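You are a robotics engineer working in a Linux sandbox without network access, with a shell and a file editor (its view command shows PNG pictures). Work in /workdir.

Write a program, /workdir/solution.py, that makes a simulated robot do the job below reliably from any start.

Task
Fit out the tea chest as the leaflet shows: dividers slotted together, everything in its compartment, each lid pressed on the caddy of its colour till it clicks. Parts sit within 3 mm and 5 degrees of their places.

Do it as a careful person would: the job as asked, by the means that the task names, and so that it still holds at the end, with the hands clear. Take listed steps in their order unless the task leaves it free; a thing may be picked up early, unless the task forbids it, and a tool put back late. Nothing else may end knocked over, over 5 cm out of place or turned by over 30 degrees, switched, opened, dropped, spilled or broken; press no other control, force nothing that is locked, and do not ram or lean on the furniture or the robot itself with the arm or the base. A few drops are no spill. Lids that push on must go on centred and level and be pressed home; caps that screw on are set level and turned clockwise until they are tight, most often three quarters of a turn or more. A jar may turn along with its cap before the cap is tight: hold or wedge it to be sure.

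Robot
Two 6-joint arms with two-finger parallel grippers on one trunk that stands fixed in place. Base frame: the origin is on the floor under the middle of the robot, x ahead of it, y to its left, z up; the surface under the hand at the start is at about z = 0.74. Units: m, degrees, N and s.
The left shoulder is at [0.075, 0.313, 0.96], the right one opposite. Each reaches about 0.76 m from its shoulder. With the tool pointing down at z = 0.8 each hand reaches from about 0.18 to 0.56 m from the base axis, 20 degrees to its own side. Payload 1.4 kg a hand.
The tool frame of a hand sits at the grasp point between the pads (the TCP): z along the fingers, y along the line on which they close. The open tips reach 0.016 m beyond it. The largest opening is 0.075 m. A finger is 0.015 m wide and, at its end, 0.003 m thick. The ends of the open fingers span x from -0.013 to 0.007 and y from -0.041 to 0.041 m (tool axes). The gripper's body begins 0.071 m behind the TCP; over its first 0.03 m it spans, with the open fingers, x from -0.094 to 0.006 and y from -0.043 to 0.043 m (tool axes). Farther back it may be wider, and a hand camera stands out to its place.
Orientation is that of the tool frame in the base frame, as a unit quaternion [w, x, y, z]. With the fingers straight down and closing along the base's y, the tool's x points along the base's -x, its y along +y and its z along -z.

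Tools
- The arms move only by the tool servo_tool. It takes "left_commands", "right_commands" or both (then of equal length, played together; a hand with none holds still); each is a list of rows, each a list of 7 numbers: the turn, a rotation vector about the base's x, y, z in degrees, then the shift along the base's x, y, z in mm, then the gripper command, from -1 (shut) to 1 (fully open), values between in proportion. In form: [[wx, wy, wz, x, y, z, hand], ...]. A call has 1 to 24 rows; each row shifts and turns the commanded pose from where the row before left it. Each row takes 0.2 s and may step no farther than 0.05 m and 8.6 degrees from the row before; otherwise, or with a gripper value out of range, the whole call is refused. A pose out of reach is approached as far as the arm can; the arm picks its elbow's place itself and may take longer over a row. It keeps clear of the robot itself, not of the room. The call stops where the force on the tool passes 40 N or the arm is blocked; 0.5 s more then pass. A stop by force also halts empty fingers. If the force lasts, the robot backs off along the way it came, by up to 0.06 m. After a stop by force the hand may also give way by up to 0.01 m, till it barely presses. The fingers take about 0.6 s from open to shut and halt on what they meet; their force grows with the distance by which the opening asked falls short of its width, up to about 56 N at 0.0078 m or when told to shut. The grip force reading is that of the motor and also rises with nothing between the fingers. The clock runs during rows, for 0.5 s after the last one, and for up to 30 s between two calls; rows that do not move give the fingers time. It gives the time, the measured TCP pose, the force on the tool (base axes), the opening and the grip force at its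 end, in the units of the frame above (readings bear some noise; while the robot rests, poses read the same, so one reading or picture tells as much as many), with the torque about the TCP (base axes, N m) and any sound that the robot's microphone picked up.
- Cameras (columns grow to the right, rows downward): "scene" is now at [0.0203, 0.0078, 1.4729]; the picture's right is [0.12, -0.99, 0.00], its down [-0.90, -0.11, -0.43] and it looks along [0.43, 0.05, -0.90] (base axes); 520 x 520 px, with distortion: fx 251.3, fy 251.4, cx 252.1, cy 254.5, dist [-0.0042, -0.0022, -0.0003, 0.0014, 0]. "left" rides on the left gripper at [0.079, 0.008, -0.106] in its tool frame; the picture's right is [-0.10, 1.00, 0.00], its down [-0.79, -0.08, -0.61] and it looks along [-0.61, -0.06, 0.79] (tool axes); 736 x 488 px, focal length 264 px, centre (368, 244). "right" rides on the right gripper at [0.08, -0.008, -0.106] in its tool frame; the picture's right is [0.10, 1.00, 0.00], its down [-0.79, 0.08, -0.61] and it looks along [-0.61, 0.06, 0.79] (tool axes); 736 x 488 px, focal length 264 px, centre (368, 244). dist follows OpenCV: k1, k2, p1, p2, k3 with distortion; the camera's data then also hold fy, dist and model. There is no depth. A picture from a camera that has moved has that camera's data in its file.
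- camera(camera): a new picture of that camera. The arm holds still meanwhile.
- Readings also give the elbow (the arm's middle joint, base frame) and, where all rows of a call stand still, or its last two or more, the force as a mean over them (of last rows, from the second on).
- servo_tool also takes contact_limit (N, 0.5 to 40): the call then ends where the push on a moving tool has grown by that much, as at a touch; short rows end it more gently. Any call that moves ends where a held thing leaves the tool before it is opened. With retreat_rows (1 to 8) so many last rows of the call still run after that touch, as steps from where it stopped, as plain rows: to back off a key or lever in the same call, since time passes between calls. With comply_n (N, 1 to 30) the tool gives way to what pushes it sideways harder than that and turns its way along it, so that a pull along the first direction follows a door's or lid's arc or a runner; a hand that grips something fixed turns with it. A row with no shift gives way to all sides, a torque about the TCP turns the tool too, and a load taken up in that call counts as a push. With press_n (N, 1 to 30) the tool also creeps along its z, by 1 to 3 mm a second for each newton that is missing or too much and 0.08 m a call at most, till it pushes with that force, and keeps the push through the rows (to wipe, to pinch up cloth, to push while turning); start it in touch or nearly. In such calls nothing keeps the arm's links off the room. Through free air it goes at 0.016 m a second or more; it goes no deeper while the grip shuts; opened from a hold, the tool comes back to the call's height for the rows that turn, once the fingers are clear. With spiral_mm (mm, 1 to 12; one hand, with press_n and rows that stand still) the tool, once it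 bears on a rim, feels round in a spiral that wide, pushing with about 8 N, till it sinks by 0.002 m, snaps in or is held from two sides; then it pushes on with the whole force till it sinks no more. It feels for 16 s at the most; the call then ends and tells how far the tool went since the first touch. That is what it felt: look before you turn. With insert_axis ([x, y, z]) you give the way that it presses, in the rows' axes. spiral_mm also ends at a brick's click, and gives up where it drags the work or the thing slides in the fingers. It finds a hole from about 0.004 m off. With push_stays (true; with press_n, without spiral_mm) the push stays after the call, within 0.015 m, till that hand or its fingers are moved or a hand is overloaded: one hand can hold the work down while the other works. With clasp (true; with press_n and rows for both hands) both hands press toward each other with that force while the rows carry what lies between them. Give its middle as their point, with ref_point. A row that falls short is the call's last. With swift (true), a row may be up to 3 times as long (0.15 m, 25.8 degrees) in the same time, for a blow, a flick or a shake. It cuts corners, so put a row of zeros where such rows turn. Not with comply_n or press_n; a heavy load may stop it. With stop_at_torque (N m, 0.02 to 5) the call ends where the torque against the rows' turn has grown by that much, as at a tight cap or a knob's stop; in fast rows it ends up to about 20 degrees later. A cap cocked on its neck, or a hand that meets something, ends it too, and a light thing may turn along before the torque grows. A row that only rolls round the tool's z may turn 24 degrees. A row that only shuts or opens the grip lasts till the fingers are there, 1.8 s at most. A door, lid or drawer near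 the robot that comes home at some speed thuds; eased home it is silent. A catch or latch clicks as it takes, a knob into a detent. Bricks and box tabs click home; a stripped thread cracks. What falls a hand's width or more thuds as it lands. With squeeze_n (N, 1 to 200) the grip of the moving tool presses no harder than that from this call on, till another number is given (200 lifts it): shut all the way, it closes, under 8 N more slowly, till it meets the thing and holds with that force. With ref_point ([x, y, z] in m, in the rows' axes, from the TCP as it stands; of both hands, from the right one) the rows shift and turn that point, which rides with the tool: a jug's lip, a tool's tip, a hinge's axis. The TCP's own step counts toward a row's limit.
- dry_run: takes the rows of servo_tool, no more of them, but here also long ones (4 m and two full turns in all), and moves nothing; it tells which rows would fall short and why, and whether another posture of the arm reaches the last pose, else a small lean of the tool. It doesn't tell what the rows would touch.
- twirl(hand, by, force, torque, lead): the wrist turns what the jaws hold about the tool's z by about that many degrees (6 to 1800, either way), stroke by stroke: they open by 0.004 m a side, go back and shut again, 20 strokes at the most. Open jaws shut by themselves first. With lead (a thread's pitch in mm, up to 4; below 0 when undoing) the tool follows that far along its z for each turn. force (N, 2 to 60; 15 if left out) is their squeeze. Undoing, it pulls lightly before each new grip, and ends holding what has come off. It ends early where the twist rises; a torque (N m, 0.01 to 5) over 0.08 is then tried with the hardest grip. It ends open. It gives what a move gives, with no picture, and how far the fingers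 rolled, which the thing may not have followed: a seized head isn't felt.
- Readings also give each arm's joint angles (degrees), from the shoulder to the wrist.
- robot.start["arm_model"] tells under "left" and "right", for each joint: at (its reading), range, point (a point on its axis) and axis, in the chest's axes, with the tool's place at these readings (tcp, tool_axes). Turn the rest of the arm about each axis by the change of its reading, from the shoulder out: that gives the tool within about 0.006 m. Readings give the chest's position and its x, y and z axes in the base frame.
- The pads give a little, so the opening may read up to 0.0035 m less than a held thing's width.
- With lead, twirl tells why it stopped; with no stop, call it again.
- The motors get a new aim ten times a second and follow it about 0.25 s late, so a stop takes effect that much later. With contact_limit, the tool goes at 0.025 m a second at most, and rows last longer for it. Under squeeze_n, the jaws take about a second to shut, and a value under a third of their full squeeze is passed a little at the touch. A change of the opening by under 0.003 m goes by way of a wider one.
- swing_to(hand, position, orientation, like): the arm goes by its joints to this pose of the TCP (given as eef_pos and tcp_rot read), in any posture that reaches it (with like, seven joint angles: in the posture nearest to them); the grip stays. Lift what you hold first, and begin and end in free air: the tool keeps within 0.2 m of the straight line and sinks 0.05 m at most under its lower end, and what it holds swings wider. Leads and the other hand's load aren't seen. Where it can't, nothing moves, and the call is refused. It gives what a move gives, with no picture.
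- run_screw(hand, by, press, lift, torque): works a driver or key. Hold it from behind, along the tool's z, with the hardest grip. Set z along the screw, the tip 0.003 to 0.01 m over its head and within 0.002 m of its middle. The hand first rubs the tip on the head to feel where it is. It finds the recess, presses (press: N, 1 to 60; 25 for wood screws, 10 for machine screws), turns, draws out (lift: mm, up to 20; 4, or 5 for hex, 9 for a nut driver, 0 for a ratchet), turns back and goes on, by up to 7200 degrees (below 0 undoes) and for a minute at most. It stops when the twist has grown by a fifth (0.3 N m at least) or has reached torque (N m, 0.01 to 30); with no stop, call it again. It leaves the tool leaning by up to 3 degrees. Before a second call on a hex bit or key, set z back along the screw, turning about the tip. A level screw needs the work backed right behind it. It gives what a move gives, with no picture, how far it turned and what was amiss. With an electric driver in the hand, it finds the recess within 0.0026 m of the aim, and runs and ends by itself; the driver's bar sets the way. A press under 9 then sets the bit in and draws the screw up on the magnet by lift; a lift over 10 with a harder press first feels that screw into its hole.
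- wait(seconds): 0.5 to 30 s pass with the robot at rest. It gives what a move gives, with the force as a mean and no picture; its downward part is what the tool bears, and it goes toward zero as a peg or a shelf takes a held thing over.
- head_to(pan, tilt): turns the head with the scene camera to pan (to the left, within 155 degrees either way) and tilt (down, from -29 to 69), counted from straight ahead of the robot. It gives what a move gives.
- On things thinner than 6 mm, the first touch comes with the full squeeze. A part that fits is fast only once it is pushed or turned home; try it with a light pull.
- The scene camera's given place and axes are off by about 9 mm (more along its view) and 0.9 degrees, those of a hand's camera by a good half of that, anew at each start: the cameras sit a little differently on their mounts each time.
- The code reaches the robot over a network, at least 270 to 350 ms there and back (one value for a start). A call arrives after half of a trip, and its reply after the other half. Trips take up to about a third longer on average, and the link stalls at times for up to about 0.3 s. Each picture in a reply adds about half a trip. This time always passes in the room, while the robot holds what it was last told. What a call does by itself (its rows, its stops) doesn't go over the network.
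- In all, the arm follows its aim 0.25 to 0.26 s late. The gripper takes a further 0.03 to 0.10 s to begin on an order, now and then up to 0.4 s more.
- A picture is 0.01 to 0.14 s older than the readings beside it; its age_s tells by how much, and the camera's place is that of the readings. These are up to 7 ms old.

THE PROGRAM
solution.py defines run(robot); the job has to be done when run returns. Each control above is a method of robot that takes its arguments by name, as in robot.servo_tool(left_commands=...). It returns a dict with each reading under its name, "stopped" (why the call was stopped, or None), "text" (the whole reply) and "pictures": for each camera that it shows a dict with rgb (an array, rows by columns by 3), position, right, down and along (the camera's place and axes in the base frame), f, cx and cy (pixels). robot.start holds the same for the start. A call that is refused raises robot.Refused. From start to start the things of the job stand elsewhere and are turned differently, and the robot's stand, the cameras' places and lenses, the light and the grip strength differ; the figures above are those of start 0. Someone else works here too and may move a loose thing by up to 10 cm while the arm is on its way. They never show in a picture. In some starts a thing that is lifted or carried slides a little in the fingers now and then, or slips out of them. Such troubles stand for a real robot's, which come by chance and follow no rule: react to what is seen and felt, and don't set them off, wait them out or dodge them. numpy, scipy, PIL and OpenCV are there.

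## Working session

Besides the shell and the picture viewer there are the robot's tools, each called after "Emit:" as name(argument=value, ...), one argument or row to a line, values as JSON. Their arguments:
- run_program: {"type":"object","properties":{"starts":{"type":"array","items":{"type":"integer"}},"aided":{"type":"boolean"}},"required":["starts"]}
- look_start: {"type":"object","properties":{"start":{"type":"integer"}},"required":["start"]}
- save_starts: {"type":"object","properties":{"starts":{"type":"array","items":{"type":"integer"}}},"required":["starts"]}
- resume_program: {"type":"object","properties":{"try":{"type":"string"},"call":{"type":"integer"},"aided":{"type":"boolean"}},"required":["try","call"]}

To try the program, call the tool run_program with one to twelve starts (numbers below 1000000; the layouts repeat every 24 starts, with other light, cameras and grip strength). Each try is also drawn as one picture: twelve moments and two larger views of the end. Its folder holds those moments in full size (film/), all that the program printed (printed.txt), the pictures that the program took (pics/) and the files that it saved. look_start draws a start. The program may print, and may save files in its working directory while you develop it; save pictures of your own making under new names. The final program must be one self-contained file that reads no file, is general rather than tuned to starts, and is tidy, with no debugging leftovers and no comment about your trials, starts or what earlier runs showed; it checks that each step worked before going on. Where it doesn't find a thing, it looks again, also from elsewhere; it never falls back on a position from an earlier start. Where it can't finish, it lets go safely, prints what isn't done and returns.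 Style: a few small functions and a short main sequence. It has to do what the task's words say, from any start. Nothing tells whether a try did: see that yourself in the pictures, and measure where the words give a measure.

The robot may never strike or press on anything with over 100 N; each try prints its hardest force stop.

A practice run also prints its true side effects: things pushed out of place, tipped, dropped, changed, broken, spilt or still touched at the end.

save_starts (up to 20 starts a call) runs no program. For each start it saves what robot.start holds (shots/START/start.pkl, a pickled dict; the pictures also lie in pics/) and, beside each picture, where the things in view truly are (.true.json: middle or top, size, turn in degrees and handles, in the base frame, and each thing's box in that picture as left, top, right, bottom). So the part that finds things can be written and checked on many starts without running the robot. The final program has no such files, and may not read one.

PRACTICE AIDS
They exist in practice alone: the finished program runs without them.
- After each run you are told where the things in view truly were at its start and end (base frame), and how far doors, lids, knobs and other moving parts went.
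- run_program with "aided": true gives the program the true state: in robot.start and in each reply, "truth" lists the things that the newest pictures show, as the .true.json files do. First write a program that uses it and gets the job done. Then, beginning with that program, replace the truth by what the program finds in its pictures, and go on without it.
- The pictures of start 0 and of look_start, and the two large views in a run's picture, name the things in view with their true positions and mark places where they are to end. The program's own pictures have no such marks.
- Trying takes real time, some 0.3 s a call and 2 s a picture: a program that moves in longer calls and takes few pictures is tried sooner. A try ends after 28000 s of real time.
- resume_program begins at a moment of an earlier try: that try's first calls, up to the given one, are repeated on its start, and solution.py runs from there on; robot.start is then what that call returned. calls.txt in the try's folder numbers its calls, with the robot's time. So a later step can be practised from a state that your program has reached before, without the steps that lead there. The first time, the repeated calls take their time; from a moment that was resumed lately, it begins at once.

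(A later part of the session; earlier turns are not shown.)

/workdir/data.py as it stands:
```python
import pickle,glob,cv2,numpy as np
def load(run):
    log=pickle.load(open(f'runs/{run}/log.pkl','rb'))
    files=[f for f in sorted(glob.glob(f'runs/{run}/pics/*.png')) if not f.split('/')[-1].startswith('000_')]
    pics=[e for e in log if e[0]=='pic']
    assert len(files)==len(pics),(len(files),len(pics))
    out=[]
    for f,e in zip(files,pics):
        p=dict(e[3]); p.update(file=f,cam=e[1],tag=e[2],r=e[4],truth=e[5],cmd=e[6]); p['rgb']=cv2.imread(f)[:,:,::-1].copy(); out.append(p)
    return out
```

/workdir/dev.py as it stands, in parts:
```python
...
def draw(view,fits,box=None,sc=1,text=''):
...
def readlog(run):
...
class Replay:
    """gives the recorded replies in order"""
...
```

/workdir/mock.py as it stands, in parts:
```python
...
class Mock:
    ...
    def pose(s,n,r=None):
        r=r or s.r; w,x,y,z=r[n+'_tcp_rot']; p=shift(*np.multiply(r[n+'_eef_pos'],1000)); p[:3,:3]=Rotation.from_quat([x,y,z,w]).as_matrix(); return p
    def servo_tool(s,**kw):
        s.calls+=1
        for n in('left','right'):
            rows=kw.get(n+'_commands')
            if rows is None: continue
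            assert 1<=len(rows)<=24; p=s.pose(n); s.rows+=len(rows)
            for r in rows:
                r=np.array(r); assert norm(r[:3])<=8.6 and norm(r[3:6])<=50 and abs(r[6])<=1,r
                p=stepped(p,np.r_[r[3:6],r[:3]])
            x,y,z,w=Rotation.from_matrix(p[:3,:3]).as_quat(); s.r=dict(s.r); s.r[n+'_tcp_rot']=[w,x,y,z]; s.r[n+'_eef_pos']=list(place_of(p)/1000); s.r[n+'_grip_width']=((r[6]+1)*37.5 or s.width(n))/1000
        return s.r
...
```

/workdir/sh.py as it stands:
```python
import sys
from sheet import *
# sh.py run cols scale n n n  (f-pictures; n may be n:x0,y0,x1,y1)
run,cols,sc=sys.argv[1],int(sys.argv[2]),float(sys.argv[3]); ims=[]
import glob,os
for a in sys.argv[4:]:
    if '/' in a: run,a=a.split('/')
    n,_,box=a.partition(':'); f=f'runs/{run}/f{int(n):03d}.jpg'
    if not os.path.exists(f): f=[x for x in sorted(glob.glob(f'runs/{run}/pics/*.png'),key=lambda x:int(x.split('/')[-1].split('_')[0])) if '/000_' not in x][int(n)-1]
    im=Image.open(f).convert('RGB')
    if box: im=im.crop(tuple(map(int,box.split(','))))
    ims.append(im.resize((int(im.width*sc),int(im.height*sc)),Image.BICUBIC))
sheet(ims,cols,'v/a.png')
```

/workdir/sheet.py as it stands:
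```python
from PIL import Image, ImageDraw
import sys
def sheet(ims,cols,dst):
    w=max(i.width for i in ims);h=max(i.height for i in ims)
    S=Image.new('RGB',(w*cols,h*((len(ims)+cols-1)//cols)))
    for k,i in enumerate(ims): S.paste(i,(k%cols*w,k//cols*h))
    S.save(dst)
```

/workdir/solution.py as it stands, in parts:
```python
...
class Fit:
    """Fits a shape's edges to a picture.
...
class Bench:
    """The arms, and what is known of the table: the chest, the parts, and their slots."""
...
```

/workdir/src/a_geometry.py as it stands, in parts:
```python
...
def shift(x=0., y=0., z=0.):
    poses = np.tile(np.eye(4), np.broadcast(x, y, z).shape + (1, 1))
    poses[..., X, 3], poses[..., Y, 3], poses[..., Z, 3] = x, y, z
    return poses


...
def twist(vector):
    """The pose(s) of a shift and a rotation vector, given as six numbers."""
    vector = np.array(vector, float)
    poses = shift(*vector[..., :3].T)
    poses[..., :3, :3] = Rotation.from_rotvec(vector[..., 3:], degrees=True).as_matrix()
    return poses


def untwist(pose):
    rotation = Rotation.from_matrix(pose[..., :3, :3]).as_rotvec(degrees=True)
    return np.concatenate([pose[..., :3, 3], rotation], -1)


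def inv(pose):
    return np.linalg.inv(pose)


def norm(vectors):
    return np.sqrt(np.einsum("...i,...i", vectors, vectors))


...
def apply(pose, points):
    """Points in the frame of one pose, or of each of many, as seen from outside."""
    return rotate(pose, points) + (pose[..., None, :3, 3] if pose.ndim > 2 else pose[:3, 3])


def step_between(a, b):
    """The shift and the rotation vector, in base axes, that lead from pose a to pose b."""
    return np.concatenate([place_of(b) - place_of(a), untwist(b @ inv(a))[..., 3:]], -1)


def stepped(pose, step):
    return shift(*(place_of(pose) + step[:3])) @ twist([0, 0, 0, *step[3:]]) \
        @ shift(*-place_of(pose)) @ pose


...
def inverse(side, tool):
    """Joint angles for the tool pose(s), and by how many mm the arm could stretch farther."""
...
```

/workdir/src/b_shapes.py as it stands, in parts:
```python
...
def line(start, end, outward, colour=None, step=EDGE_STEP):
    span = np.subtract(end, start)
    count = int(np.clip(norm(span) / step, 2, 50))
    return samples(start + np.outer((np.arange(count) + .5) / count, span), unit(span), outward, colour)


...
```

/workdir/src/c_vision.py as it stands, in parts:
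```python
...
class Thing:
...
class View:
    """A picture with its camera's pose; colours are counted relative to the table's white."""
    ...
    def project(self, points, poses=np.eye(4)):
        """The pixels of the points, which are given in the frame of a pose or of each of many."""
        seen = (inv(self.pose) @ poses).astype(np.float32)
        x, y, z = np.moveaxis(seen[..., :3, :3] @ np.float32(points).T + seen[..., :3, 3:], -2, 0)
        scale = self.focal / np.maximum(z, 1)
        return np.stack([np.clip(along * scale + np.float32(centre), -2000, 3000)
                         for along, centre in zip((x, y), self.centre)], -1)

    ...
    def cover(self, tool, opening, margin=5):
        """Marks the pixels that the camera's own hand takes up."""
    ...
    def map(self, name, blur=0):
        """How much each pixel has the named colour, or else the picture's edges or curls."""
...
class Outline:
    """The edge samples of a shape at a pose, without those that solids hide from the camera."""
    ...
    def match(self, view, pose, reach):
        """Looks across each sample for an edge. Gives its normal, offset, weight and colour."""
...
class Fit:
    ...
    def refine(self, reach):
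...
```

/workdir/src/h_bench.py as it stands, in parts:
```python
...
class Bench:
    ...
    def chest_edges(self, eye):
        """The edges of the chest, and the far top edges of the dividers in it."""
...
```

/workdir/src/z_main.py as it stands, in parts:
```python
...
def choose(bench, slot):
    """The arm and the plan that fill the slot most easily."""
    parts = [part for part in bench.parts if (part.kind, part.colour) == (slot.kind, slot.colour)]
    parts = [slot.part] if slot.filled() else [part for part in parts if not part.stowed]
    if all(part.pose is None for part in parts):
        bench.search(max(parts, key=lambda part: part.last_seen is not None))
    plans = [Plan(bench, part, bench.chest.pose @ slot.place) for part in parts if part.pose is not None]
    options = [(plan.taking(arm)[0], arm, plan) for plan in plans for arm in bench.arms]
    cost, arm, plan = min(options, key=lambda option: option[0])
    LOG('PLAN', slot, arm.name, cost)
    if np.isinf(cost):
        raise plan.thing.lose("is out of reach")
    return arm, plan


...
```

View /workdir/v/a.png

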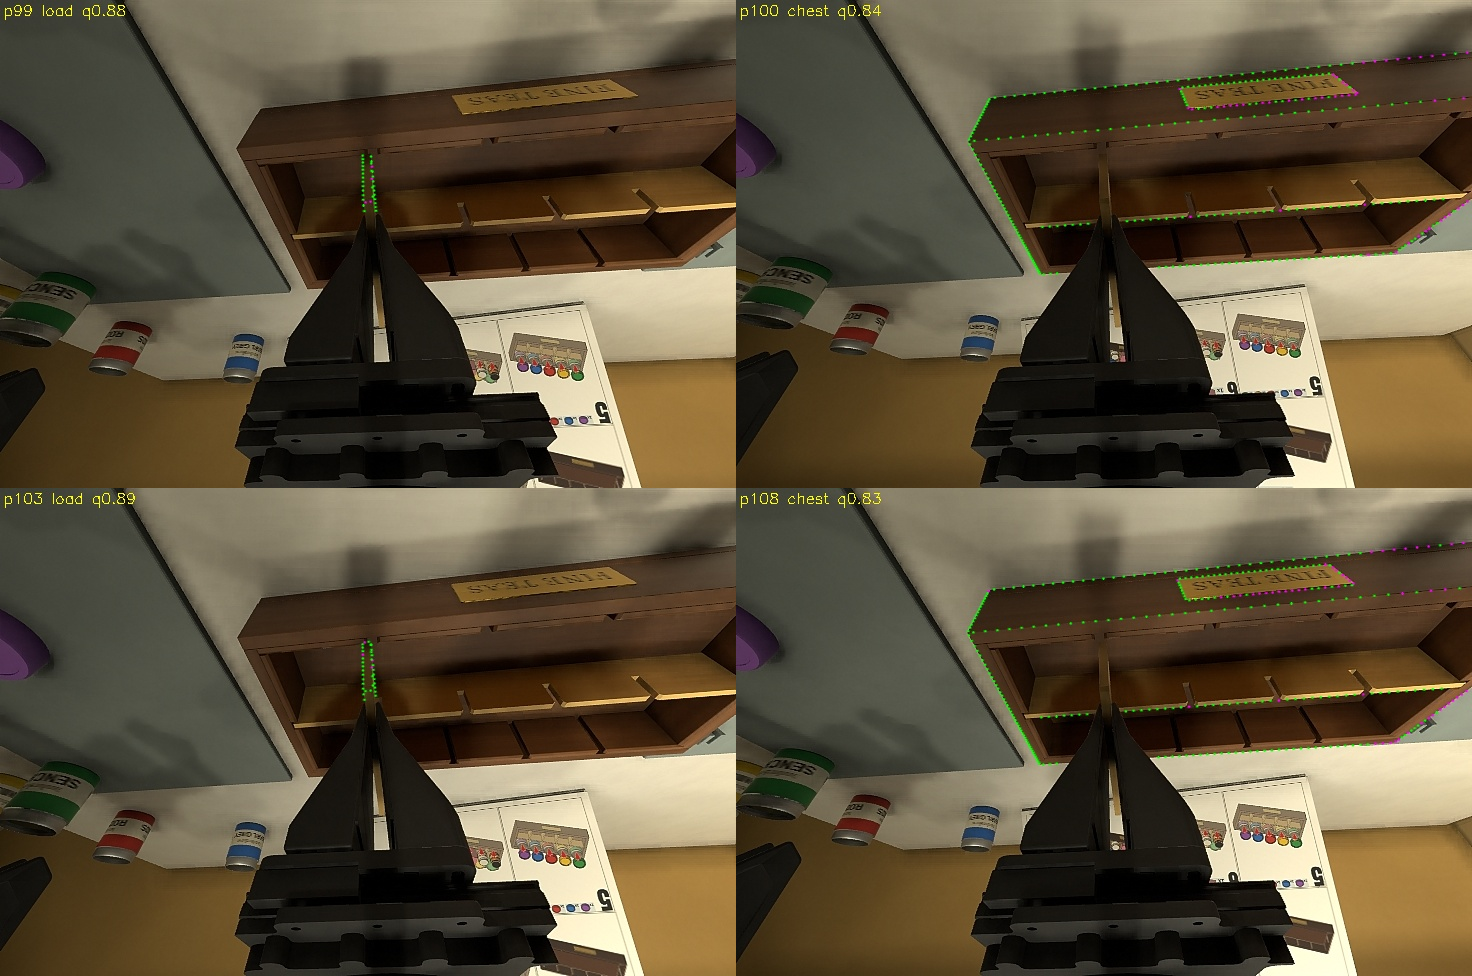

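```bash
cd /workdir; ls runs/012_start5 | grep -v '^f[0-9]'; cat runs/012_start5/pics/$(ls runs/012_start5/pics | grep left.json | sed -n 5p); for s in 0 1 2 5 6 8 13 22; do python3 - <<E
import pickle
r=pickle.load(open('runs/012_start$s/log.pkl','rb'))[2]
print($s,[(c,p['f'],p['cx'],p['cy']) for c,p in r['pictures'].items()])
E
done
```

```text
calls.txt
film
film.png
log.pkl
out.txt
pics
printed.txt
solution.py
{"position": [0.369, 0.3789, 0.9419], "right": [0.4518, 0.8786, 0.1551], "down": [0.1694, -0.2551, 0.952], "along": [0.8759, -0.4037, -0.264], "f": 263.5, "cx": 368.0, "cy": 244.0, "age_s": 0.089}0 [('scene', 251.3, 252.1, 254.5), ('right', 263.5, 368.0, 244.0), ('left', 263.5, 368.0, 244.0)]
1 [('scene', 249.3, 252.1, 254.5), ('right', 263.5, 368.0, 244.0), ('left', 263.5, 368.0, 244.0)]
2 [('scene', 266.5, 252.1, 254.5), ('right', 263.5, 368.0, 244.0), ('left', 263.5, 368.0, 244.0)]
5 [('scene', 269.4, 252.1, 254.5), ('right', 263.5, 368.0, 244.0), ('left', 263.5, 368.0, 244.0)]
6 [('scene', 242.5, 252.1, 254.5), ('right', 263.5, 368.0, 244.0), ('left', 263.5, 368.0, 244.0)]
8 [('scene', 264.0, 252.1, 254.5), ('right', 263.5, 368.0, 244.0), ('left', 263.5, 368.0, 244.0)]
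13 [('scene', 243.1, 252.1, 254.5), ('right', 263.5, 368.0, 244.0), ('left', 263.5, 368.0, 244.0)]
22 [('scene', 217.4, 252.1, 254.5), ('right', 263.5, 368.0, 244.0), ('left', 263.5, 368.0, 244.0)]
```

```bash
cd /workdir; cat > rp.py <<'E'
# rp.py run stop : replays a run with its own solution.py, and saves every SHOWn fit to /tmp/rp_<run>.pkl
import sys,pickle,dev,types
from dev import Replay,End,np
run,stop=sys.argv[1],int(sys.argv[2])
src=open(f'runs/{run}/solution.py').read().split('import pickle, time, traceback')[0]
m=types.ModuleType('m'); exec(src,m.__dict__); R=Replay(run,stop); out=[]; B=[]
m.LOG=lambda *a:0; m.TRUTH=lambda *a:0
m.MODE=lambda slots:slots[5:8]+slots[10:13]+slots[15:] if run in('012_start0','012_start1','012_start8','012_start13') else slots
_init=m.Fit.__init__
def init(s,view,edges_of,start,pivot,spread,solids=()): s.args=dict(start=start,pivot=pivot,spread=spread,solids=solids); _init(s,view,edges_of,start,pivot,spread,solids)
m.Fit.__init__=init
_b=m.Bench.__init__
def binit(s,r): _b(s,r); B.append(s)
m.Bench.__init__=binit
def SHOW(view,fit,text):
    b=B[0]; a=view.arm
    out.append(dict(call=R.i,pic=sum(e[0]=='camera' for e in R.log[:R.i+1]),text=text,file=[e[2]['file'] for e in R.log[:R.i+1] if e[0]=='camera' and e[1]['camera']==a.name][-1],arm=a.name,pose=view.pose,white=view.white,tool=a.tool,opening=a.opening,fit=fit.pose,q=fit.quality,chest=b.chest.pose,
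      load=a.load and (a.load[0].kind,a.load[0].colour,a.load[1]),stowed=[(p.kind,p.colour,p.pose) for p in b.parts if p.stowed],**fit.args))
m.SHOW=SHOW
try: m.run(R)
except End: pass
except Exception as e: print('exc',e)
pickle.dump(out,open(f'/tmp/rp_{run}.pkl','wb')); print(run,len(out))
E
(timeout 550 python3 rp.py 012_start5 560 & timeout 550 python3 rp.py 012_start6 850; wait)
```

```text
Trying again: the wood long divider does not find its grooves.
Trying again: the wood long divider does not find its grooves.
Trying again: the wood long divider does not find its grooves.
Trying again: the wood long divider has not gone home.
Trying again: the wood short divider does not find its grooves.
Trying again: the wood short divider does not find its grooves.
Trying again: the wood short divider does not find its grooves.
012_start5 296
Trying again: the wood long divider has not gone home.
Trying again: the wood long divider does not find its grooves.
Trying again: the wood long divider has not gone home.
Trying again: the wood long divider does not find its grooves.
Trying again: the wood long divider does not find its grooves.
Trying again: the wood short divider does not find its grooves.
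Trying again: the wood short divider does not find its grooves.
Trying again: the wood short divider does not find its grooves.
Trying again: the wood short divider does not find its grooves.
Trying again: the green caddy has caught on an edge.
012_start6 426
```

```bash
cd /workdir; cat > ta.py <<'E'
from dev import *
def mkview(e,f=263.5,cx=368,cy=244):
    v=View(dict(rgb=cv2.imread(e['file'])[:,:,::-1].copy(),f=f,cx=cx,cy=cy),e['pose'],e['white']); v.cover(e['tool'],e['opening']); return v
if __name__=='__main__':
  ch=Thing('chest','brown')
  for run in('012_start5','012_start6'):
    E=[e for e in pickle.load(open(f'/tmp/rp_{run}.pkl','rb')) if e['text']=='chest']
    for e in E[::len(E)//12]:
        row=[]
        for f in(255,259,263.5,268,272):
            v=mkview(e,f); fit=Fit(v,ch.edges,e['fit'],e['fit'],(5,5,5,2,2,2),e['solids']); fit.refine(3);fit.refine(2)
            px,n,fo,w,sh,miss=fit.debug; row.append('%.2f/%.2f'%(fit.support,np.sqrt(np.average(np.minimum(miss**2,1),weights=w))))
            if f==263.5: off=untwist(inv(e['fit'])@fit.pose)
        print(run,e['pic'],e['arm'],'q %.2f'%e['q'],*row,off)
E
timeout 500 python3 ta.py
```

```text
012_start5 28 left q 0.99 0.88/0.46 0.99/0.31 0.99/0.21 0.97/0.24 0.96/0.33 [-0.05  0.02 -0.07  0.05  0.12  0.  ]
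012_start5 39 left q 0.98 0.78/0.53 0.94/0.40 0.99/0.25 0.96/0.27 0.91/0.38 [-0.01  0.01 -0.08  0.04  0.03  0.  ]
012_start5 50 left q 0.99 0.80/0.50 0.93/0.40 0.98/0.26 0.97/0.26 0.92/0.37 [ 0.01 -0.01  0.03 -0.02 -0.05 -0.  ]
012_start5 61 right q 0.84 0.86/0.36 0.86/0.35 0.84/0.36 0.86/0.36 0.86/0.37 [ 0.04 -0.01 -0.04 -0.01 -0.01 -0.01]
012_start5 72 right q 0.90 0.88/0.16 0.89/0.15 0.90/0.15 0.93/0.17 0.92/0.17 [ 0.02 -0.01 -0.01  0.03  0.01 -0.  ]
012_start5 83 right q 0.82 0.81/0.39 0.81/0.40 0.82/0.40 0.84/0.41 0.82/0.42 [-0.02 -0.01  0.02 -0.01 -0.01 -0.  ]
012_start5 98 left q 0.88 0.82/0.41 0.87/0.31 0.90/0.24 0.89/0.25 0.88/0.31 [-0.26  0.34  0.43 -0.14  0.12 -0.09]
012_start5 109 right q 0.80 0.82/0.36 0.83/0.30 0.89/0.24 0.84/0.27 0.84/0.36 [ 0.28 -0.01 -1.77 -0.66 -0.22 -0.04]
012_start5 120 right q 0.85 0.85/0.28 0.86/0.26 0.87/0.25 0.87/0.24 0.87/0.23 [ 0.12  0.11  0.33  0.16 -0.06 -0.06]
012_start5 131 right q 0.80 0.69/0.28 0.73/0.24 0.78/0.22 0.79/0.27 0.76/0.31 [ 0.02 -0.09  0.1   0.01 -0.11 -0.04]
012_start5 146 left q 0.89 0.76/0.49 0.86/0.37 0.87/0.31 0.85/0.38 0.82/0.46 [-0.01  0.04 -0.04 -0.02  0.03 -0.  ]
012_start5 157 right q 0.91 0.87/0.37 0.90/0.32 0.90/0.30 0.90/0.31 0.90/0.33 [ 0.16 -0.19 -0.41  0.3   0.07  0.09]
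012_start5 170 left q 0.94 0.82/0.45 0.90/0.33 0.93/0.20 0.92/0.23 0.87/0.36 [ 0.03  0.11 -0.18 -0.12  0.06 -0.03]
012_start6 28 right q 0.98 0.84/0.46 0.97/0.29 0.97/0.22 0.96/0.33 0.82/0.47 [ 0.03 -0.    0.01  0.   -0.05 -0.  ]
012_start6 46 left q 0.93 0.92/0.34 0.94/0.33 0.93/0.32 0.89/0.37 0.85/0.41 [ 0.02  0.01 -0.01 -0.02 -0.01 -0.02]
012_start6 62 left q 0.92 0.84/0.44 0.90/0.39 0.92/0.36 0.88/0.41 0.78/0.48 [ 0.06 -0.   -0.03  0.   -0.01  0.01]
012_start6 80 right q 0.99 0.81/0.48 0.92/0.37 0.97/0.20 0.97/0.26 0.91/0.38 [ 0.07 -0.02 -0.08 -0.05 -0.12 -0.02]
012_start6 96 left q 0.78 0.79/0.42 0.77/0.42 0.78/0.43 0.79/0.44 0.79/0.45 [-0.02  0.01  0.04  0.01 -0.02  0.01]
012_start6 116 right q 0.69 0.78/0.46 0.80/0.40 0.79/0.38 0.79/0.40 0.78/0.43 [ 0.01  0.09 -0.05 -0.    0.02 -0.  ]
012_start6 132 right q 0.71 0.71/0.53 0.84/0.44 0.86/0.34 0.87/0.43 0.70/0.56 [-0.16  0.26  0.01 -0.06  0.04 -0.05]
012_start6 150 right q 0.94 0.96/0.18 0.95/0.19 0.95/0.21 0.95/0.20 0.94/0.21 [ 0.48 -0.23 -1.22  0.1  -0.03  0.  ]
012_start6 166 left q 0.82 0.75/0.46 0.79/0.38 0.81/0.33 0.81/0.36 0.76/0.44 [ 0.09  0.08 -0.13  0.02  0.02  0.01]
012_start6 182 right q 0.79 0.79/0.34 0.83/0.25 0.85/0.22 0.85/0.26 0.84/0.32 [ 0.47 -0.17 -1.29  0.14 -0.33 -0.05]
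012_start6 198 left q 0.79 0.76/0.47 0.79/0.42 0.81/0.38 0.81/0.42 0.74/0.51 [ 0.07  0.1  -0.13  0.01  0.03  0.  ]
012_start6 216 right q 0.89 0.79/0.43 0.82/0.38 0.86/0.31 0.84/0.34 0.83/0.38 [ 0.17 -0.21 -0.62  0.37  0.01  0.11]
012_start6 242 right q 0.92 0.81/0.45 0.93/0.31 0.93/0.31 0.85/0.43 0.81/0.45 [ 0.11  0.07 -0.22  0.02 -0.38 -0.11]
```

```bash
cd /workdir; python3 sh.py 012_start5 2 1.0 32 61 72 109 012_start6/116 012_start6/166
```

```text
(no output)
```

View /workdir/v/a.png

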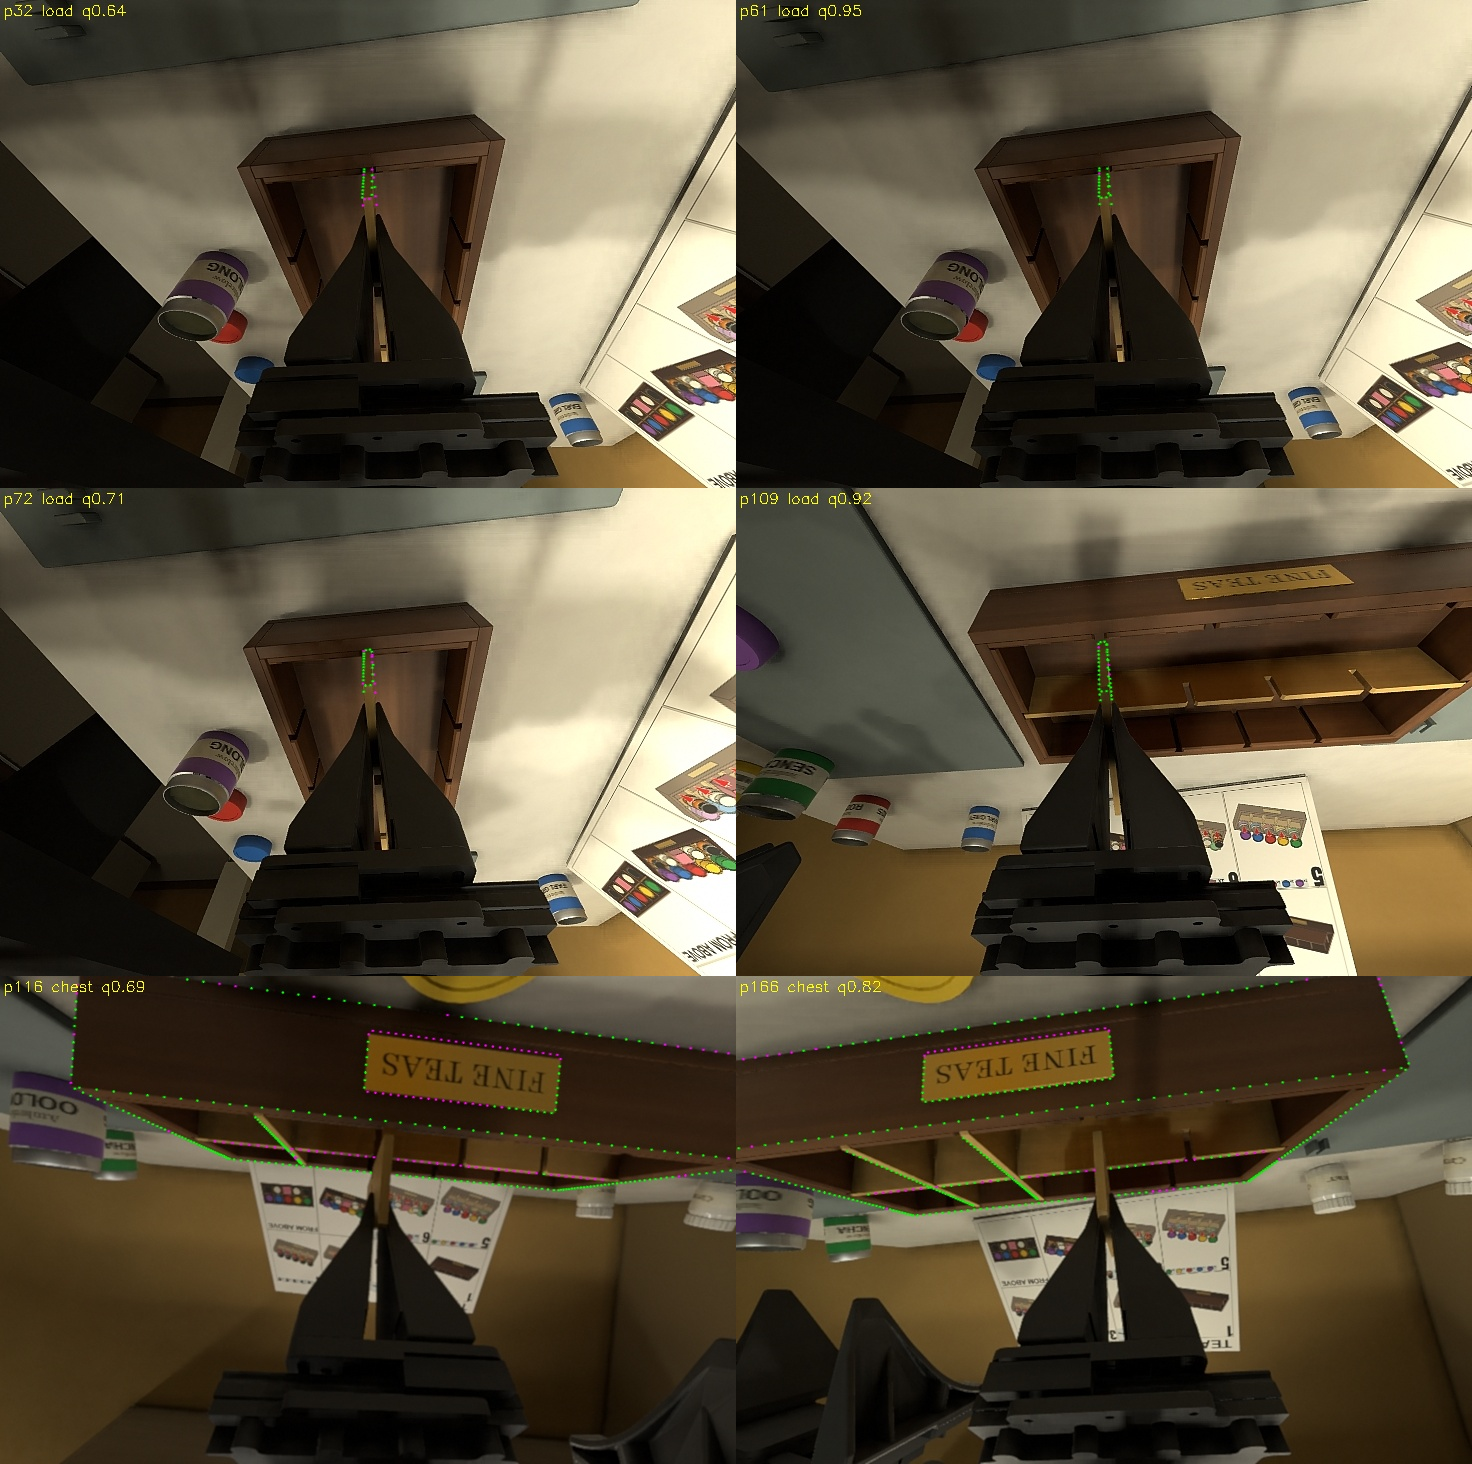

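```bash
cd /workdir; cat > tb.py <<'E'
from ta import *
import dev
def edges_with(e):
    def f(eye):
        ed=chest_edges(eye,'brown')
        for k,c,pose in e['stowed']:
            if 'divider' not in k: continue
            seat=inv(e['chest'])@pose; L=283 if 'long' in k else 115
            away=-np.sign(apply(inv(seat),eye)[Y]); ends=apply(seat,np.array([(x*L,2*away,38.01) for x in(-.47,.47)]))
            ed+=line(*ends,seat[:3,Y]*away,'wood')
        return ed
    return f
names='W L H plo phi py px dtop bias zlo'.split()
A=np.zeros((len(names),)*2); b=np.zeros(len(names))
for run in sys.argv[1:]:
    E=[e for e in pickle.load(open(f'/tmp/rp_{run}.pkl','rb')) if e['text']=='chest']
    A0=A.copy(); b0=b.copy()
    for e in E[::2]:
        v=mkview(e); ed=edges_with(e); fit=Fit(v,ed,e['fit'],e['fit'],(3,3,3,2,2,2),e['solids']); v=fit.view
        o=Outline(v,ed,fit.pose,e['solids']); px,n,fo,w,sh,tint=o.match(v,fit.pose,3); P=o.points; x,y,z=P.T
        plate=abs(x+65.5)<1e-3; div=abs(z-45.01)<2e-3; box=~plate&~div
        D=np.zeros((len(names),len(P),3))
        D[0,:,0]=x/65*(~div); D[1,:,1]=y/149*box; D[2,:,2]=z/45*box; D[3,:,2]=plate*(z<10.6); D[4,:,2]=plate*(z>34.4); D[5,:,1]=plate*y/40; D[6,:,0]=-1.*plate; D[7,:,2]=div
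        J=[np.sum((v.project(P+d,fit.pose)-px)*n,1) for d in D]; J[8]=(o.colours==0)*1.
        Jp=[np.sum((v.project(P,fit.pose@twist(.3*d))-px)*n,1)/.3 for d in np.eye(6)]
        J=np.array(Jp+J).T; r=fo.copy()
        for it in range(3):
            ww=w/(1+(r/1.)**2); H=(J.T*ww)@J; g=(J.T*ww)@fo; s=np.linalg.solve(H+np.diag([1e-3]*6+[1]*len(names)),g); r=fo-J@s
        K=np.linalg.solve(H[:6,:6]+1e-3*np.eye(6),H[:6,6:]); A+=H[6:,6:]-H[6:,:6]@K; b+=g[6:]-K.T@g[:6]
    R=np.diag([1,1e6,1,1,1,1,1,1,1,1.])
    print(run,dict(zip(names,np.linalg.solve(A-A0+R,b-b0).round(2).tolist())))
print(dict(zip(names,np.linalg.solve(A+R,b).round(2).tolist())))
E
timeout 550 python3 tb.py 012_start5 012_start6
```

```text
012_start5 {'W': -0.21, 'L': 0.0, 'H': 0.04, 'plo': 0.64, 'phi': 0.2, 'py': 0.26, 'px': 0.24, 'dtop': 0.31, 'bias': 0.19, 'zlo': 0.0}
012_start6 {'W': -0.09, 'L': 0.0, 'H': 0.29, 'plo': 1.33, 'phi': 0.28, 'py': 0.07, 'px': 0.3, 'dtop': 0.74, 'bias': -0.24, 'zlo': 0.0}
{'W': -0.16, 'L': 0.0, 'H': 0.19, 'plo': 1.16, 'phi': 0.19, 'py': 0.14, 'px': 0.27, 'dtop': 0.67, 'bias': -0.04, 'zlo': 0.0}
```

```bash
cd /workdir; cat > tc.py <<'E'
from ta import *
run=sys.argv[1]; E=pickle.load(open(f'/tmp/rp_{run}.pkl','rb')); ims=[]
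for a in sys.argv[4:]:
    p,arm,*box=a.split(':'); es=[e for e in E if e['pic']==int(p) and e['arm'][0]==arm]; v=mkview(es[-1]); fits=[]
    for e in es:
        th=Thing('chest','brown') if e['text']=='chest' else Thing(*e['load'][:2]) if e['load'] else Thing('long divider','wood')
        pose=es[-1]['pose']@inv(e['pose'])@e['fit']
        f=Fit(v,th.edges,pose,pose,[.01]*6,e['solids']); fits.append(f)
    ims.append(draw(v,fits,tuple(map(int,box[0].split(','))) if box else None,float(sys.argv[3]),a))
sheet(ims,int(sys.argv[2]),'v/a.png')
E
python3 tc.py 012_start5 2 1 32:r 57:r 83:r 103:r
```

```text
(no output)
```

View /workdir/v/a.png

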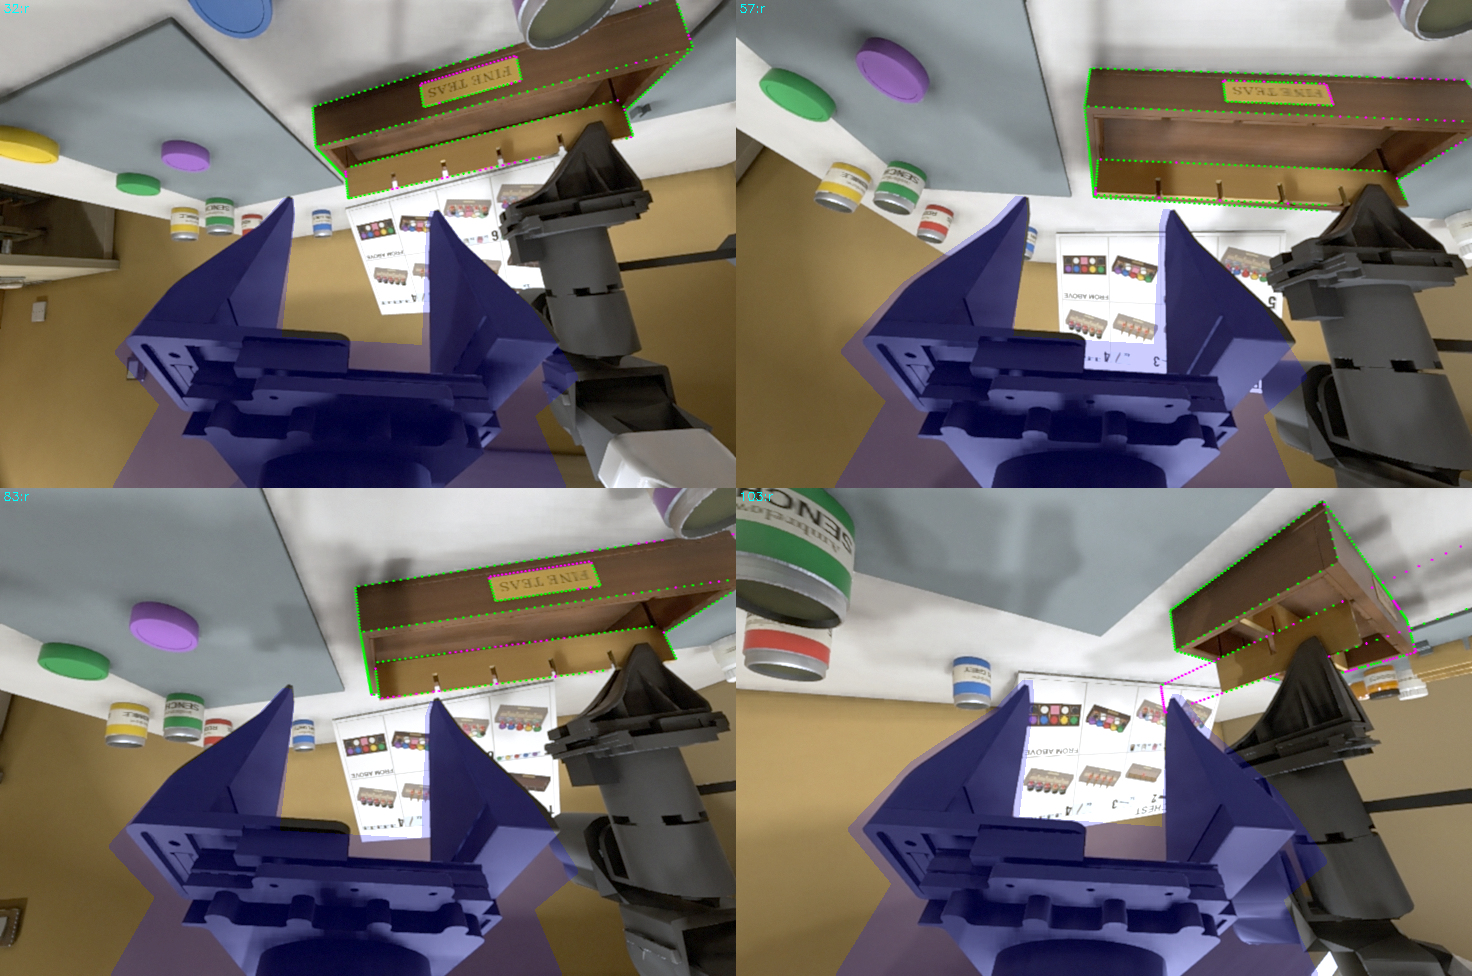

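```bash
cd /workdir; cat > td.py <<'E'
# per call: commanded joints before/after, readings before/after
from dev import *
def calls(run):
    L=readlog(run); st=L[0][2]; out=[]
    def pose(r,n):
        w,x,y,z=r[n+'_tcp_rot']; p=shift(*np.multiply(r[n+'_eef_pos'],1000)); p[:3,:3]=Rotation.from_quat([x,y,z,w]).as_matrix(); return p
    cmd={n:pose(st,n) for n in('left','right')}; rd=dict(cmd); ok={n:True for n in cmd}
    for i,(name,kw,r) in enumerate(L):
        if name!='servo_tool': continue
        for n,s in(('left',1),('right',-1)):
            rows=kw.get(n+'_commands')
            if rows is None: continue
            p=cmd[n]
            for row in rows: p=stepped(p,np.r_[row[3:6],row[:3]])
            q=pose(r,n); bad=r['stopped'] or 'out of reach' in r['text']
            if bad: ok[n]=False
            if ok[n]: out.append(dict(run=run,i=i,side=s,n=len(rows),c0=inverse(s,cmd[n])[0],c1=inverse(s,p)[0],q0=inverse(s,rd[n])[0],q1=inverse(s,q)[0],C0=cmd[n],C1=p,Q0=rd[n],Q1=q,grip=rows[-1][6],F=r[n+'_force']))
            cmd[n],rd[n]=p,q
    return out
if __name__=='__main__':
    D=sum([calls(os.path.basename(r)) for r in sorted(glob.glob('runs/012_*'))],[]); pickle.dump(D,open('/tmp/calls.pkl','wb'))
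    N=[d for d in D if d['n']==1 and norm(step_between(d['C0'],d['C1'])[:3])>.05]; print(len(D),len(N))
    W=480; im=np.full((2*W,3*W,3),255,'u1')
    for j in range(6):
        ox,oy=j%3*W+W//2,j//3*W+W//2; sc=W/2/.8
        cv2.line(im,(ox-W//2,oy),(ox+W//2,oy),(200,200,200)); cv2.line(im,(ox,oy-W//2),(ox,oy+W//2),(200,200,200)); cv2.line(im,(ox-W//2,oy+W//2),(ox+W//2,oy-W//2),(200,200,200))
        for d in N:
            x=d['c1'][j]-d['c0'][j]; y=d['q1'][j]-d['q0'][j]
            if max(abs(x),abs(y))<.8: cv2.circle(im,(int(ox+x*sc),int(oy-y*sc)),2,(255,0,0) if d['side']>0 else (0,0,255),-1)
        cv2.putText(im,'J%d dq vs dc +-0.8'%(j+1),(ox-W//2+5,oy-W//2+15),0,.5,(0,0,0))
    cv2.imwrite('v/a.png',im)
E
python3 td.py
```

```text
2020 839
```

View /workdir/v/a.png

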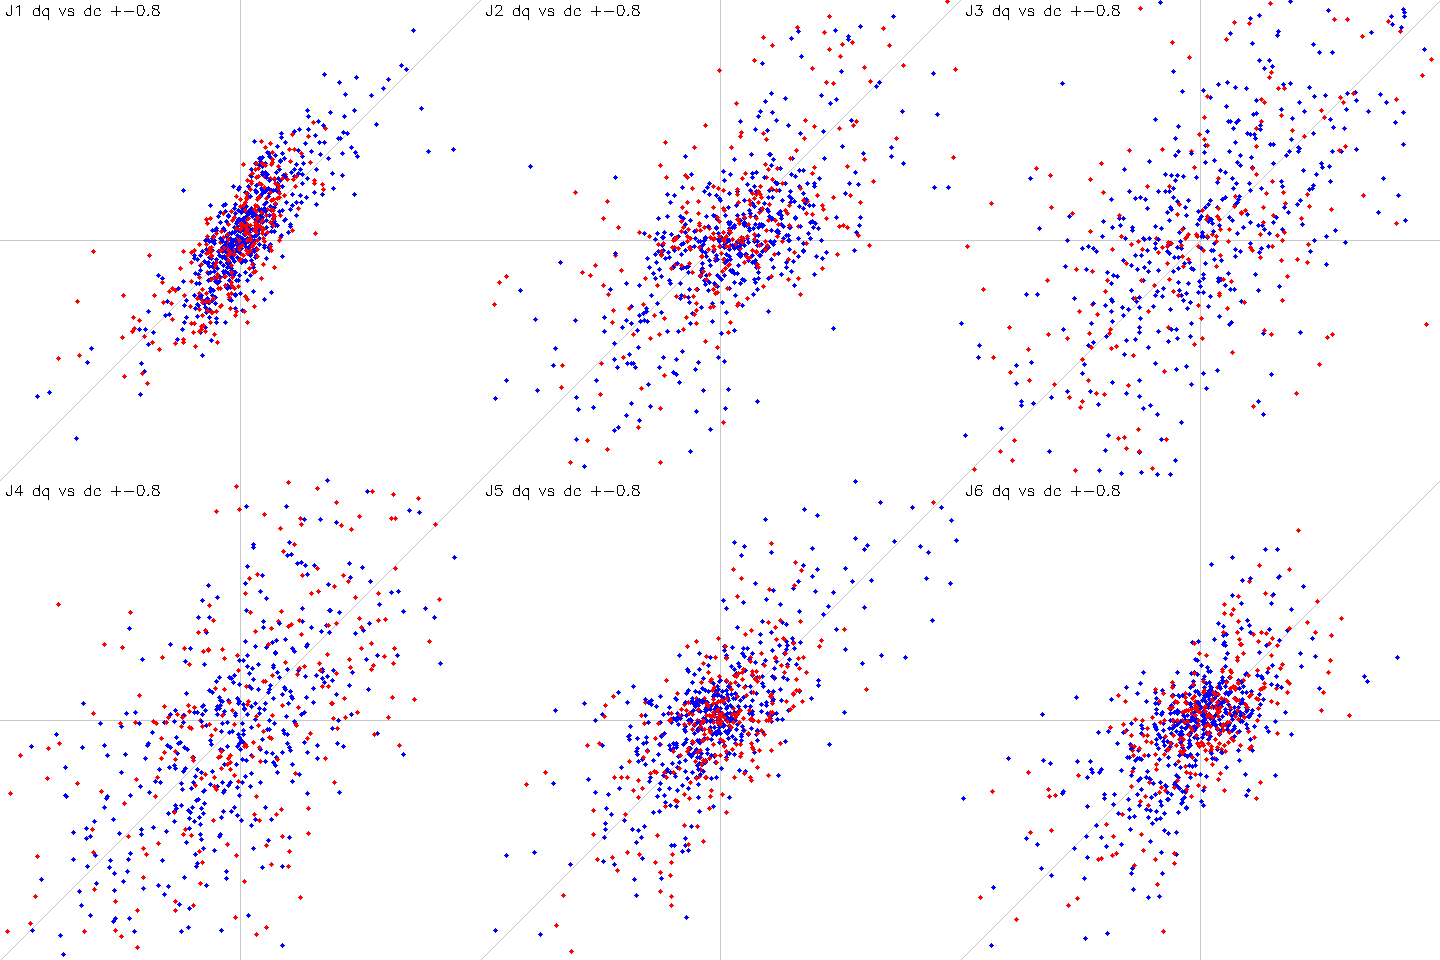

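```bash
cd /workdir; cat > te.py <<'E'
from dev import *
D=pickle.load(open('/tmp/calls.pkl','rb'))
prev={}
for d in D:
    d['prev']=prev.get((d['run'],d['side'])); prev[d['run'],d['side']]=d
N=[d for d in D if d['n']==1 and .05<norm(step_between(d['C0'],d['C1'])[:3])<4 and d['prev']]
for j in range(6):
    y=np.array([d['q1'][j]-d['q0'][j] for d in N]); dc=np.array([d['c1'][j]-d['c0'][j] for d in N]); e0=np.array([d['c0'][j]-d['q0'][j] for d in N])
    pdq=np.array([np.clip(d['prev']['q1'][j]-d['prev']['q0'][j],-.3,.3) for d in N]); pdc=np.array([np.clip(d['prev']['c1'][j]-d['prev']['c0'][j],-.3,.3) for d in N])
    runs=sorted({(d['run'],d['side']) for d in N}); R=np.array([[(d['run'],d['side'])==r for r in runs] for d in N])*1.
    A=np.c_[dc,np.tanh(dc/.03),e0,pdq,pdc,R]; w=np.linalg.lstsq(A,y,rcond=None)[0]
    print('J',j+1,'sd y %.3f y-dc %.3f res %.3f'%(y.std(),(y-dc).std(),(y-A@w).std()),w[:5],'e0 sd %.2f'%e0.std())
for r in ('012_start13',):
    for d in D:
        if d['run']==r and 72<=d['i']<=87 or d['run']==r and 114<=d['i']<=132: print(d['i'],d['n'],'dc',d['c1']-d['c0'],'dq',d['q1']-d['q0'],'e',d['c1']-d['q1'])
E
python3 te.py
```

```text
J 1 sd y 0.175 y-dc 0.103 res 0.095 [ 0.83  0.    0.15 -0.28  0.31] e0 sd 0.32
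J 2 sd y 0.374 y-dc 0.228 res 0.189 [ 0.83 -0.03  0.19  0.08 -0.07] e0 sd 0.71
J 3 sd y 0.865 y-dc 0.461 res 0.423 [ 0.99 -0.03  0.26 -0.15  0.36] e0 sd 0.98
J 4 sd y 0.744 y-dc 0.364 res 0.326 [ 0.97 -0.08  0.36 -0.24  0.33] e0 sd 0.60
J 5 sd y 0.284 y-dc 0.169 res 0.144 [ 0.89 -0.05  0.3  -0.23  0.14] e0 sd 0.33
J 6 sd y 0.241 y-dc 0.158 res 0.131 [ 0.82 -0.03  0.34 -0.1   0.12] e0 sd 0.30
```

```bash
cd /workdir; cat >> te.py <<'E'
for d in D:
    if d['run']=='012_start1' and 72<=d['i']<=135 and d['side']<0: print(d['i'],d['n'],'dc',(100*(d['c1']-d['c0'])).round().astype(int),'dq',(100*(d['q1']-d['q0'])).round().astype(int),'e',(100*(d['c1']-d['q1'])).round().astype(int))
S=np.array([norm(step_between(d['C0'],d['C1'])[:3]) for d in N]); R=np.array([step_between(d['Q0'],d['Q1'])-step_between(d['C0'],d['C1']) for d in N])
for a,b in((0,.4),(.4,.7),(.7,1),(1,1.5),(1.5,2.5),(2.5,4)): m=(S>a)&(S<=b); print(a,b,m.sum(),R[m].std(0))
E
python3 te.py | tail -n +7 | head -70
```

```text
72 1 dc [  13  -97  238 -176  -12   13] dq [  14 -124  318 -221    5   25] e [ -17   -4 -133   38  -21  -43]
73 1 dc [  5 -18  40 -36  -7   1] dq [-11  33 -42  36  -4 -23] e [ -1 -55 -51 -34 -25 -19]
74 1 dc [ 13 -41  87 -81  -4  19] dq [ 8 -8 14 -6  4  7] e [   4  -88   22 -109  -33   -7]
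75 1 dc [  7 -34  74 -76  -7  14] dq [  18  -84  202 -206    5   13] e [  -7  -37 -107   21  -45   -6]
76 1 dc [ -8  34 -90  90 -12   4] dq [-14 -10 -94  75 -25 -10] e [   0    6 -103   37  -32    8]
77 1 dc [  4  36 -29  51   8  11] dq [-4  7 -3 19 -3 11] e [   7   35 -129   69  -21    8]
78 1 dc [  7  31 -28  36  11   2] dq [  7  22 -36  46  -8  -4] e [   7   43 -121   59   -2   14]
79 1 dc [ 2 13  1 -1 17  5] dq [  4  41 -92  78   8   4] e [  5  15 -28 -20   7  16]
80 5 dc [  -8   55  308 -345   13    4] dq [  -8   48  315 -352    0   18] e [  5  23 -35 -13  20   2]
81 5 dc [  14  150  312 -462    1    1] dq [  11  164  245 -421    8    9] e [  8   8  32 -55  12  -6]
83 1 dc [ 13  12   0 -19   0 -10] dq [ 14  -4  35 -38  27  -9] e [  7  25  -4 -36 -15  -7]
84 1 dc [  3  -6  12  -3 -16  -5] dq [-28   3  15 -12 -52 -24] e [ 37  15  -6 -27  20  13]
85 1 dc [25 -3  6 -5 25 14] dq [ 39   4 -18  10  53  13] e [ 23   8  18 -42  -7  14]
86 2 dc [0 0 0 0 0 0] dq [  5  -1   7 -10 -12  -7] e [ 18   9  11 -32   6  21]
87 6 dc [  16 -306 -696  940  -35  -47] dq [  28 -267 -585  838   -3   -9] e [   7  -30 -101   70  -26  -18]
89 21 dc [-4343 -8011  6281  3772   612  -204] dq [-4315 -8035  6087  3879   559  -203] e [-21  -5  93 -37  26 -19]
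104 12 dc [ -443  6538 -5044   -66  -781 -1827] dq [ -455  6494 -4888  -161  -736 -1791] e [ -9  39 -64  58 -19 -55]
106 18 dc [  -54  -236  -229  -607  -146 10472] dq [  -61  -148  -325  -532  -153 10387] e [ -3 -48  33 -17 -12  29]
108 6 dc [ -894   452  -996   103   793 -1986] dq [ -904   377  -922    57   762 -1933] e [  8  27 -42  30  19 -24]
110 9 dc [ 1149 -1231  1938    92 -1321 -2010] dq [ 1160 -1155  1903    94 -1289 -1967] e [ -4 -50  -8  28 -13 -68]
112 19 dc [ 1972  2185 -2681   265  2455 -8921] dq [ 1952  2058 -2617   244  2389 -8951] e [ 17  77 -72  49  53 -38]
114 10 dc [-2815  -877   394   241  -850 -2367] dq [-2787  -770   329   268  -770 -2366] e [-11 -29  -7  22 -27 -39]
116 13 dc [ 1142 -6830  6658  -124  -161  6675] dq [ 1171 -6843  6590   -56  -166  6669] e [-41 -16  61 -46 -22 -33]
117 14 dc [-1393  6064 -2753 -4653  -145   871] dq [-1377  5983 -2619 -4747  -120   860] e [-56  66 -74  48 -47 -21]
119 3 dc [ -14   98  215 -230  -51 -151] dq [ -43   83  167 -178  -97 -121] e [-27  81 -26  -4  -1 -52]
121 1 dc [   9   12  -10  -42  -44 -121] dq [  10   15   18  -60   -9 -128] e [-28  78 -54  14 -36 -44]
122 5 dc [   0  268  245 -523  -35  -35] dq [ -13  322  157 -494  -42  -51] e [-16  24  34 -14 -29 -28]
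123 1 dc [ 10 -39  52 -18   6  19] dq [ 21 -15  84 -36  16  16] e [-26   0   2   4 -39 -25]
124 1 dc [ -6 -27 -15  11  -7   6] dq [-12   2 -15  15 -19 -20] e [-20 -29   2   0 -27   1]
125 1 dc [  4 -29  -3  -1   8  22] dq [ -5 -32  29 -45  11  42] e [-12 -26 -30  45 -30 -19]
126 2 dc [0 0 0 0 0 0] dq [ -3   8 -16  35 -19   1] e [ -8 -34 -14  10 -11 -20]
127 22 dc [ 5141  1564 -4760  3340  -660 -1330] dq [ 5119  1426 -4618  3300  -672 -1296] e [  13  105 -156   50    1  -54]
129 5 dc [   40  -127  1257 -1329   371   553] dq [   32   -35  1227 -1305   321   490] e [  21   13 -126   27   50    9]
131 1 dc [ 16 -19 -36 -12 -18  25] dq [ 20 -26 -36 -48  13  11] e [  16   20 -126   62   19   24]
132 1 dc [  0 -15  22  14 -20  20] dq [-5 -8 15 36 -8 52] e [  21   14 -119   39    8   -8]
133 1 dc [  3  -8  11 -17 -14 -22] dq [ 21   3 -37  -2   9  -9] e [  3   3 -71  25 -15 -21]
134 1 dc [-14 -15  24   7 -21 -15] dq [-13   0  56 -14 -39 -17] e [   2  -12 -103   46    3  -18]
135 1 dc [ -4 -10  -5  -3  10  -1] dq [  -3    0 -131   88   21    6] e [  1 -22  23 -45  -8 -26]
0 0.4 0 [nan nan nan nan nan nan]
0.4 0.7 83 [0.69 0.64 1.16 0.12 0.19 0.14]
0.7 1 142 [0.79 0.63 1.41 0.14 0.2  0.13]
1 1.5 194 [0.94 0.78 1.62 0.16 0.24 0.15]
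1.5 2.5 241 [0.96 0.81 1.98 0.15 0.25 0.15]
2.5 4 116 [1.09 0.93 2.29 0.2  0.29 0.21]
numpy/_core/_methods.py:222: RuntimeWarning: Degrees of freedom <= 0 for slice
  ret = _var(a, axis=axis, dtype=dtype, out=out, ddof=ddof,
numpy/_core/_methods.py:180: RuntimeWarning: invalid value encountered in divide
  arrmean = um.true_divide(arrmean, div, out=arrmean,
numpy/_core/_methods.py:211: RuntimeWarning: invalid value encountered in divide
  ret = um.true_divide(
```

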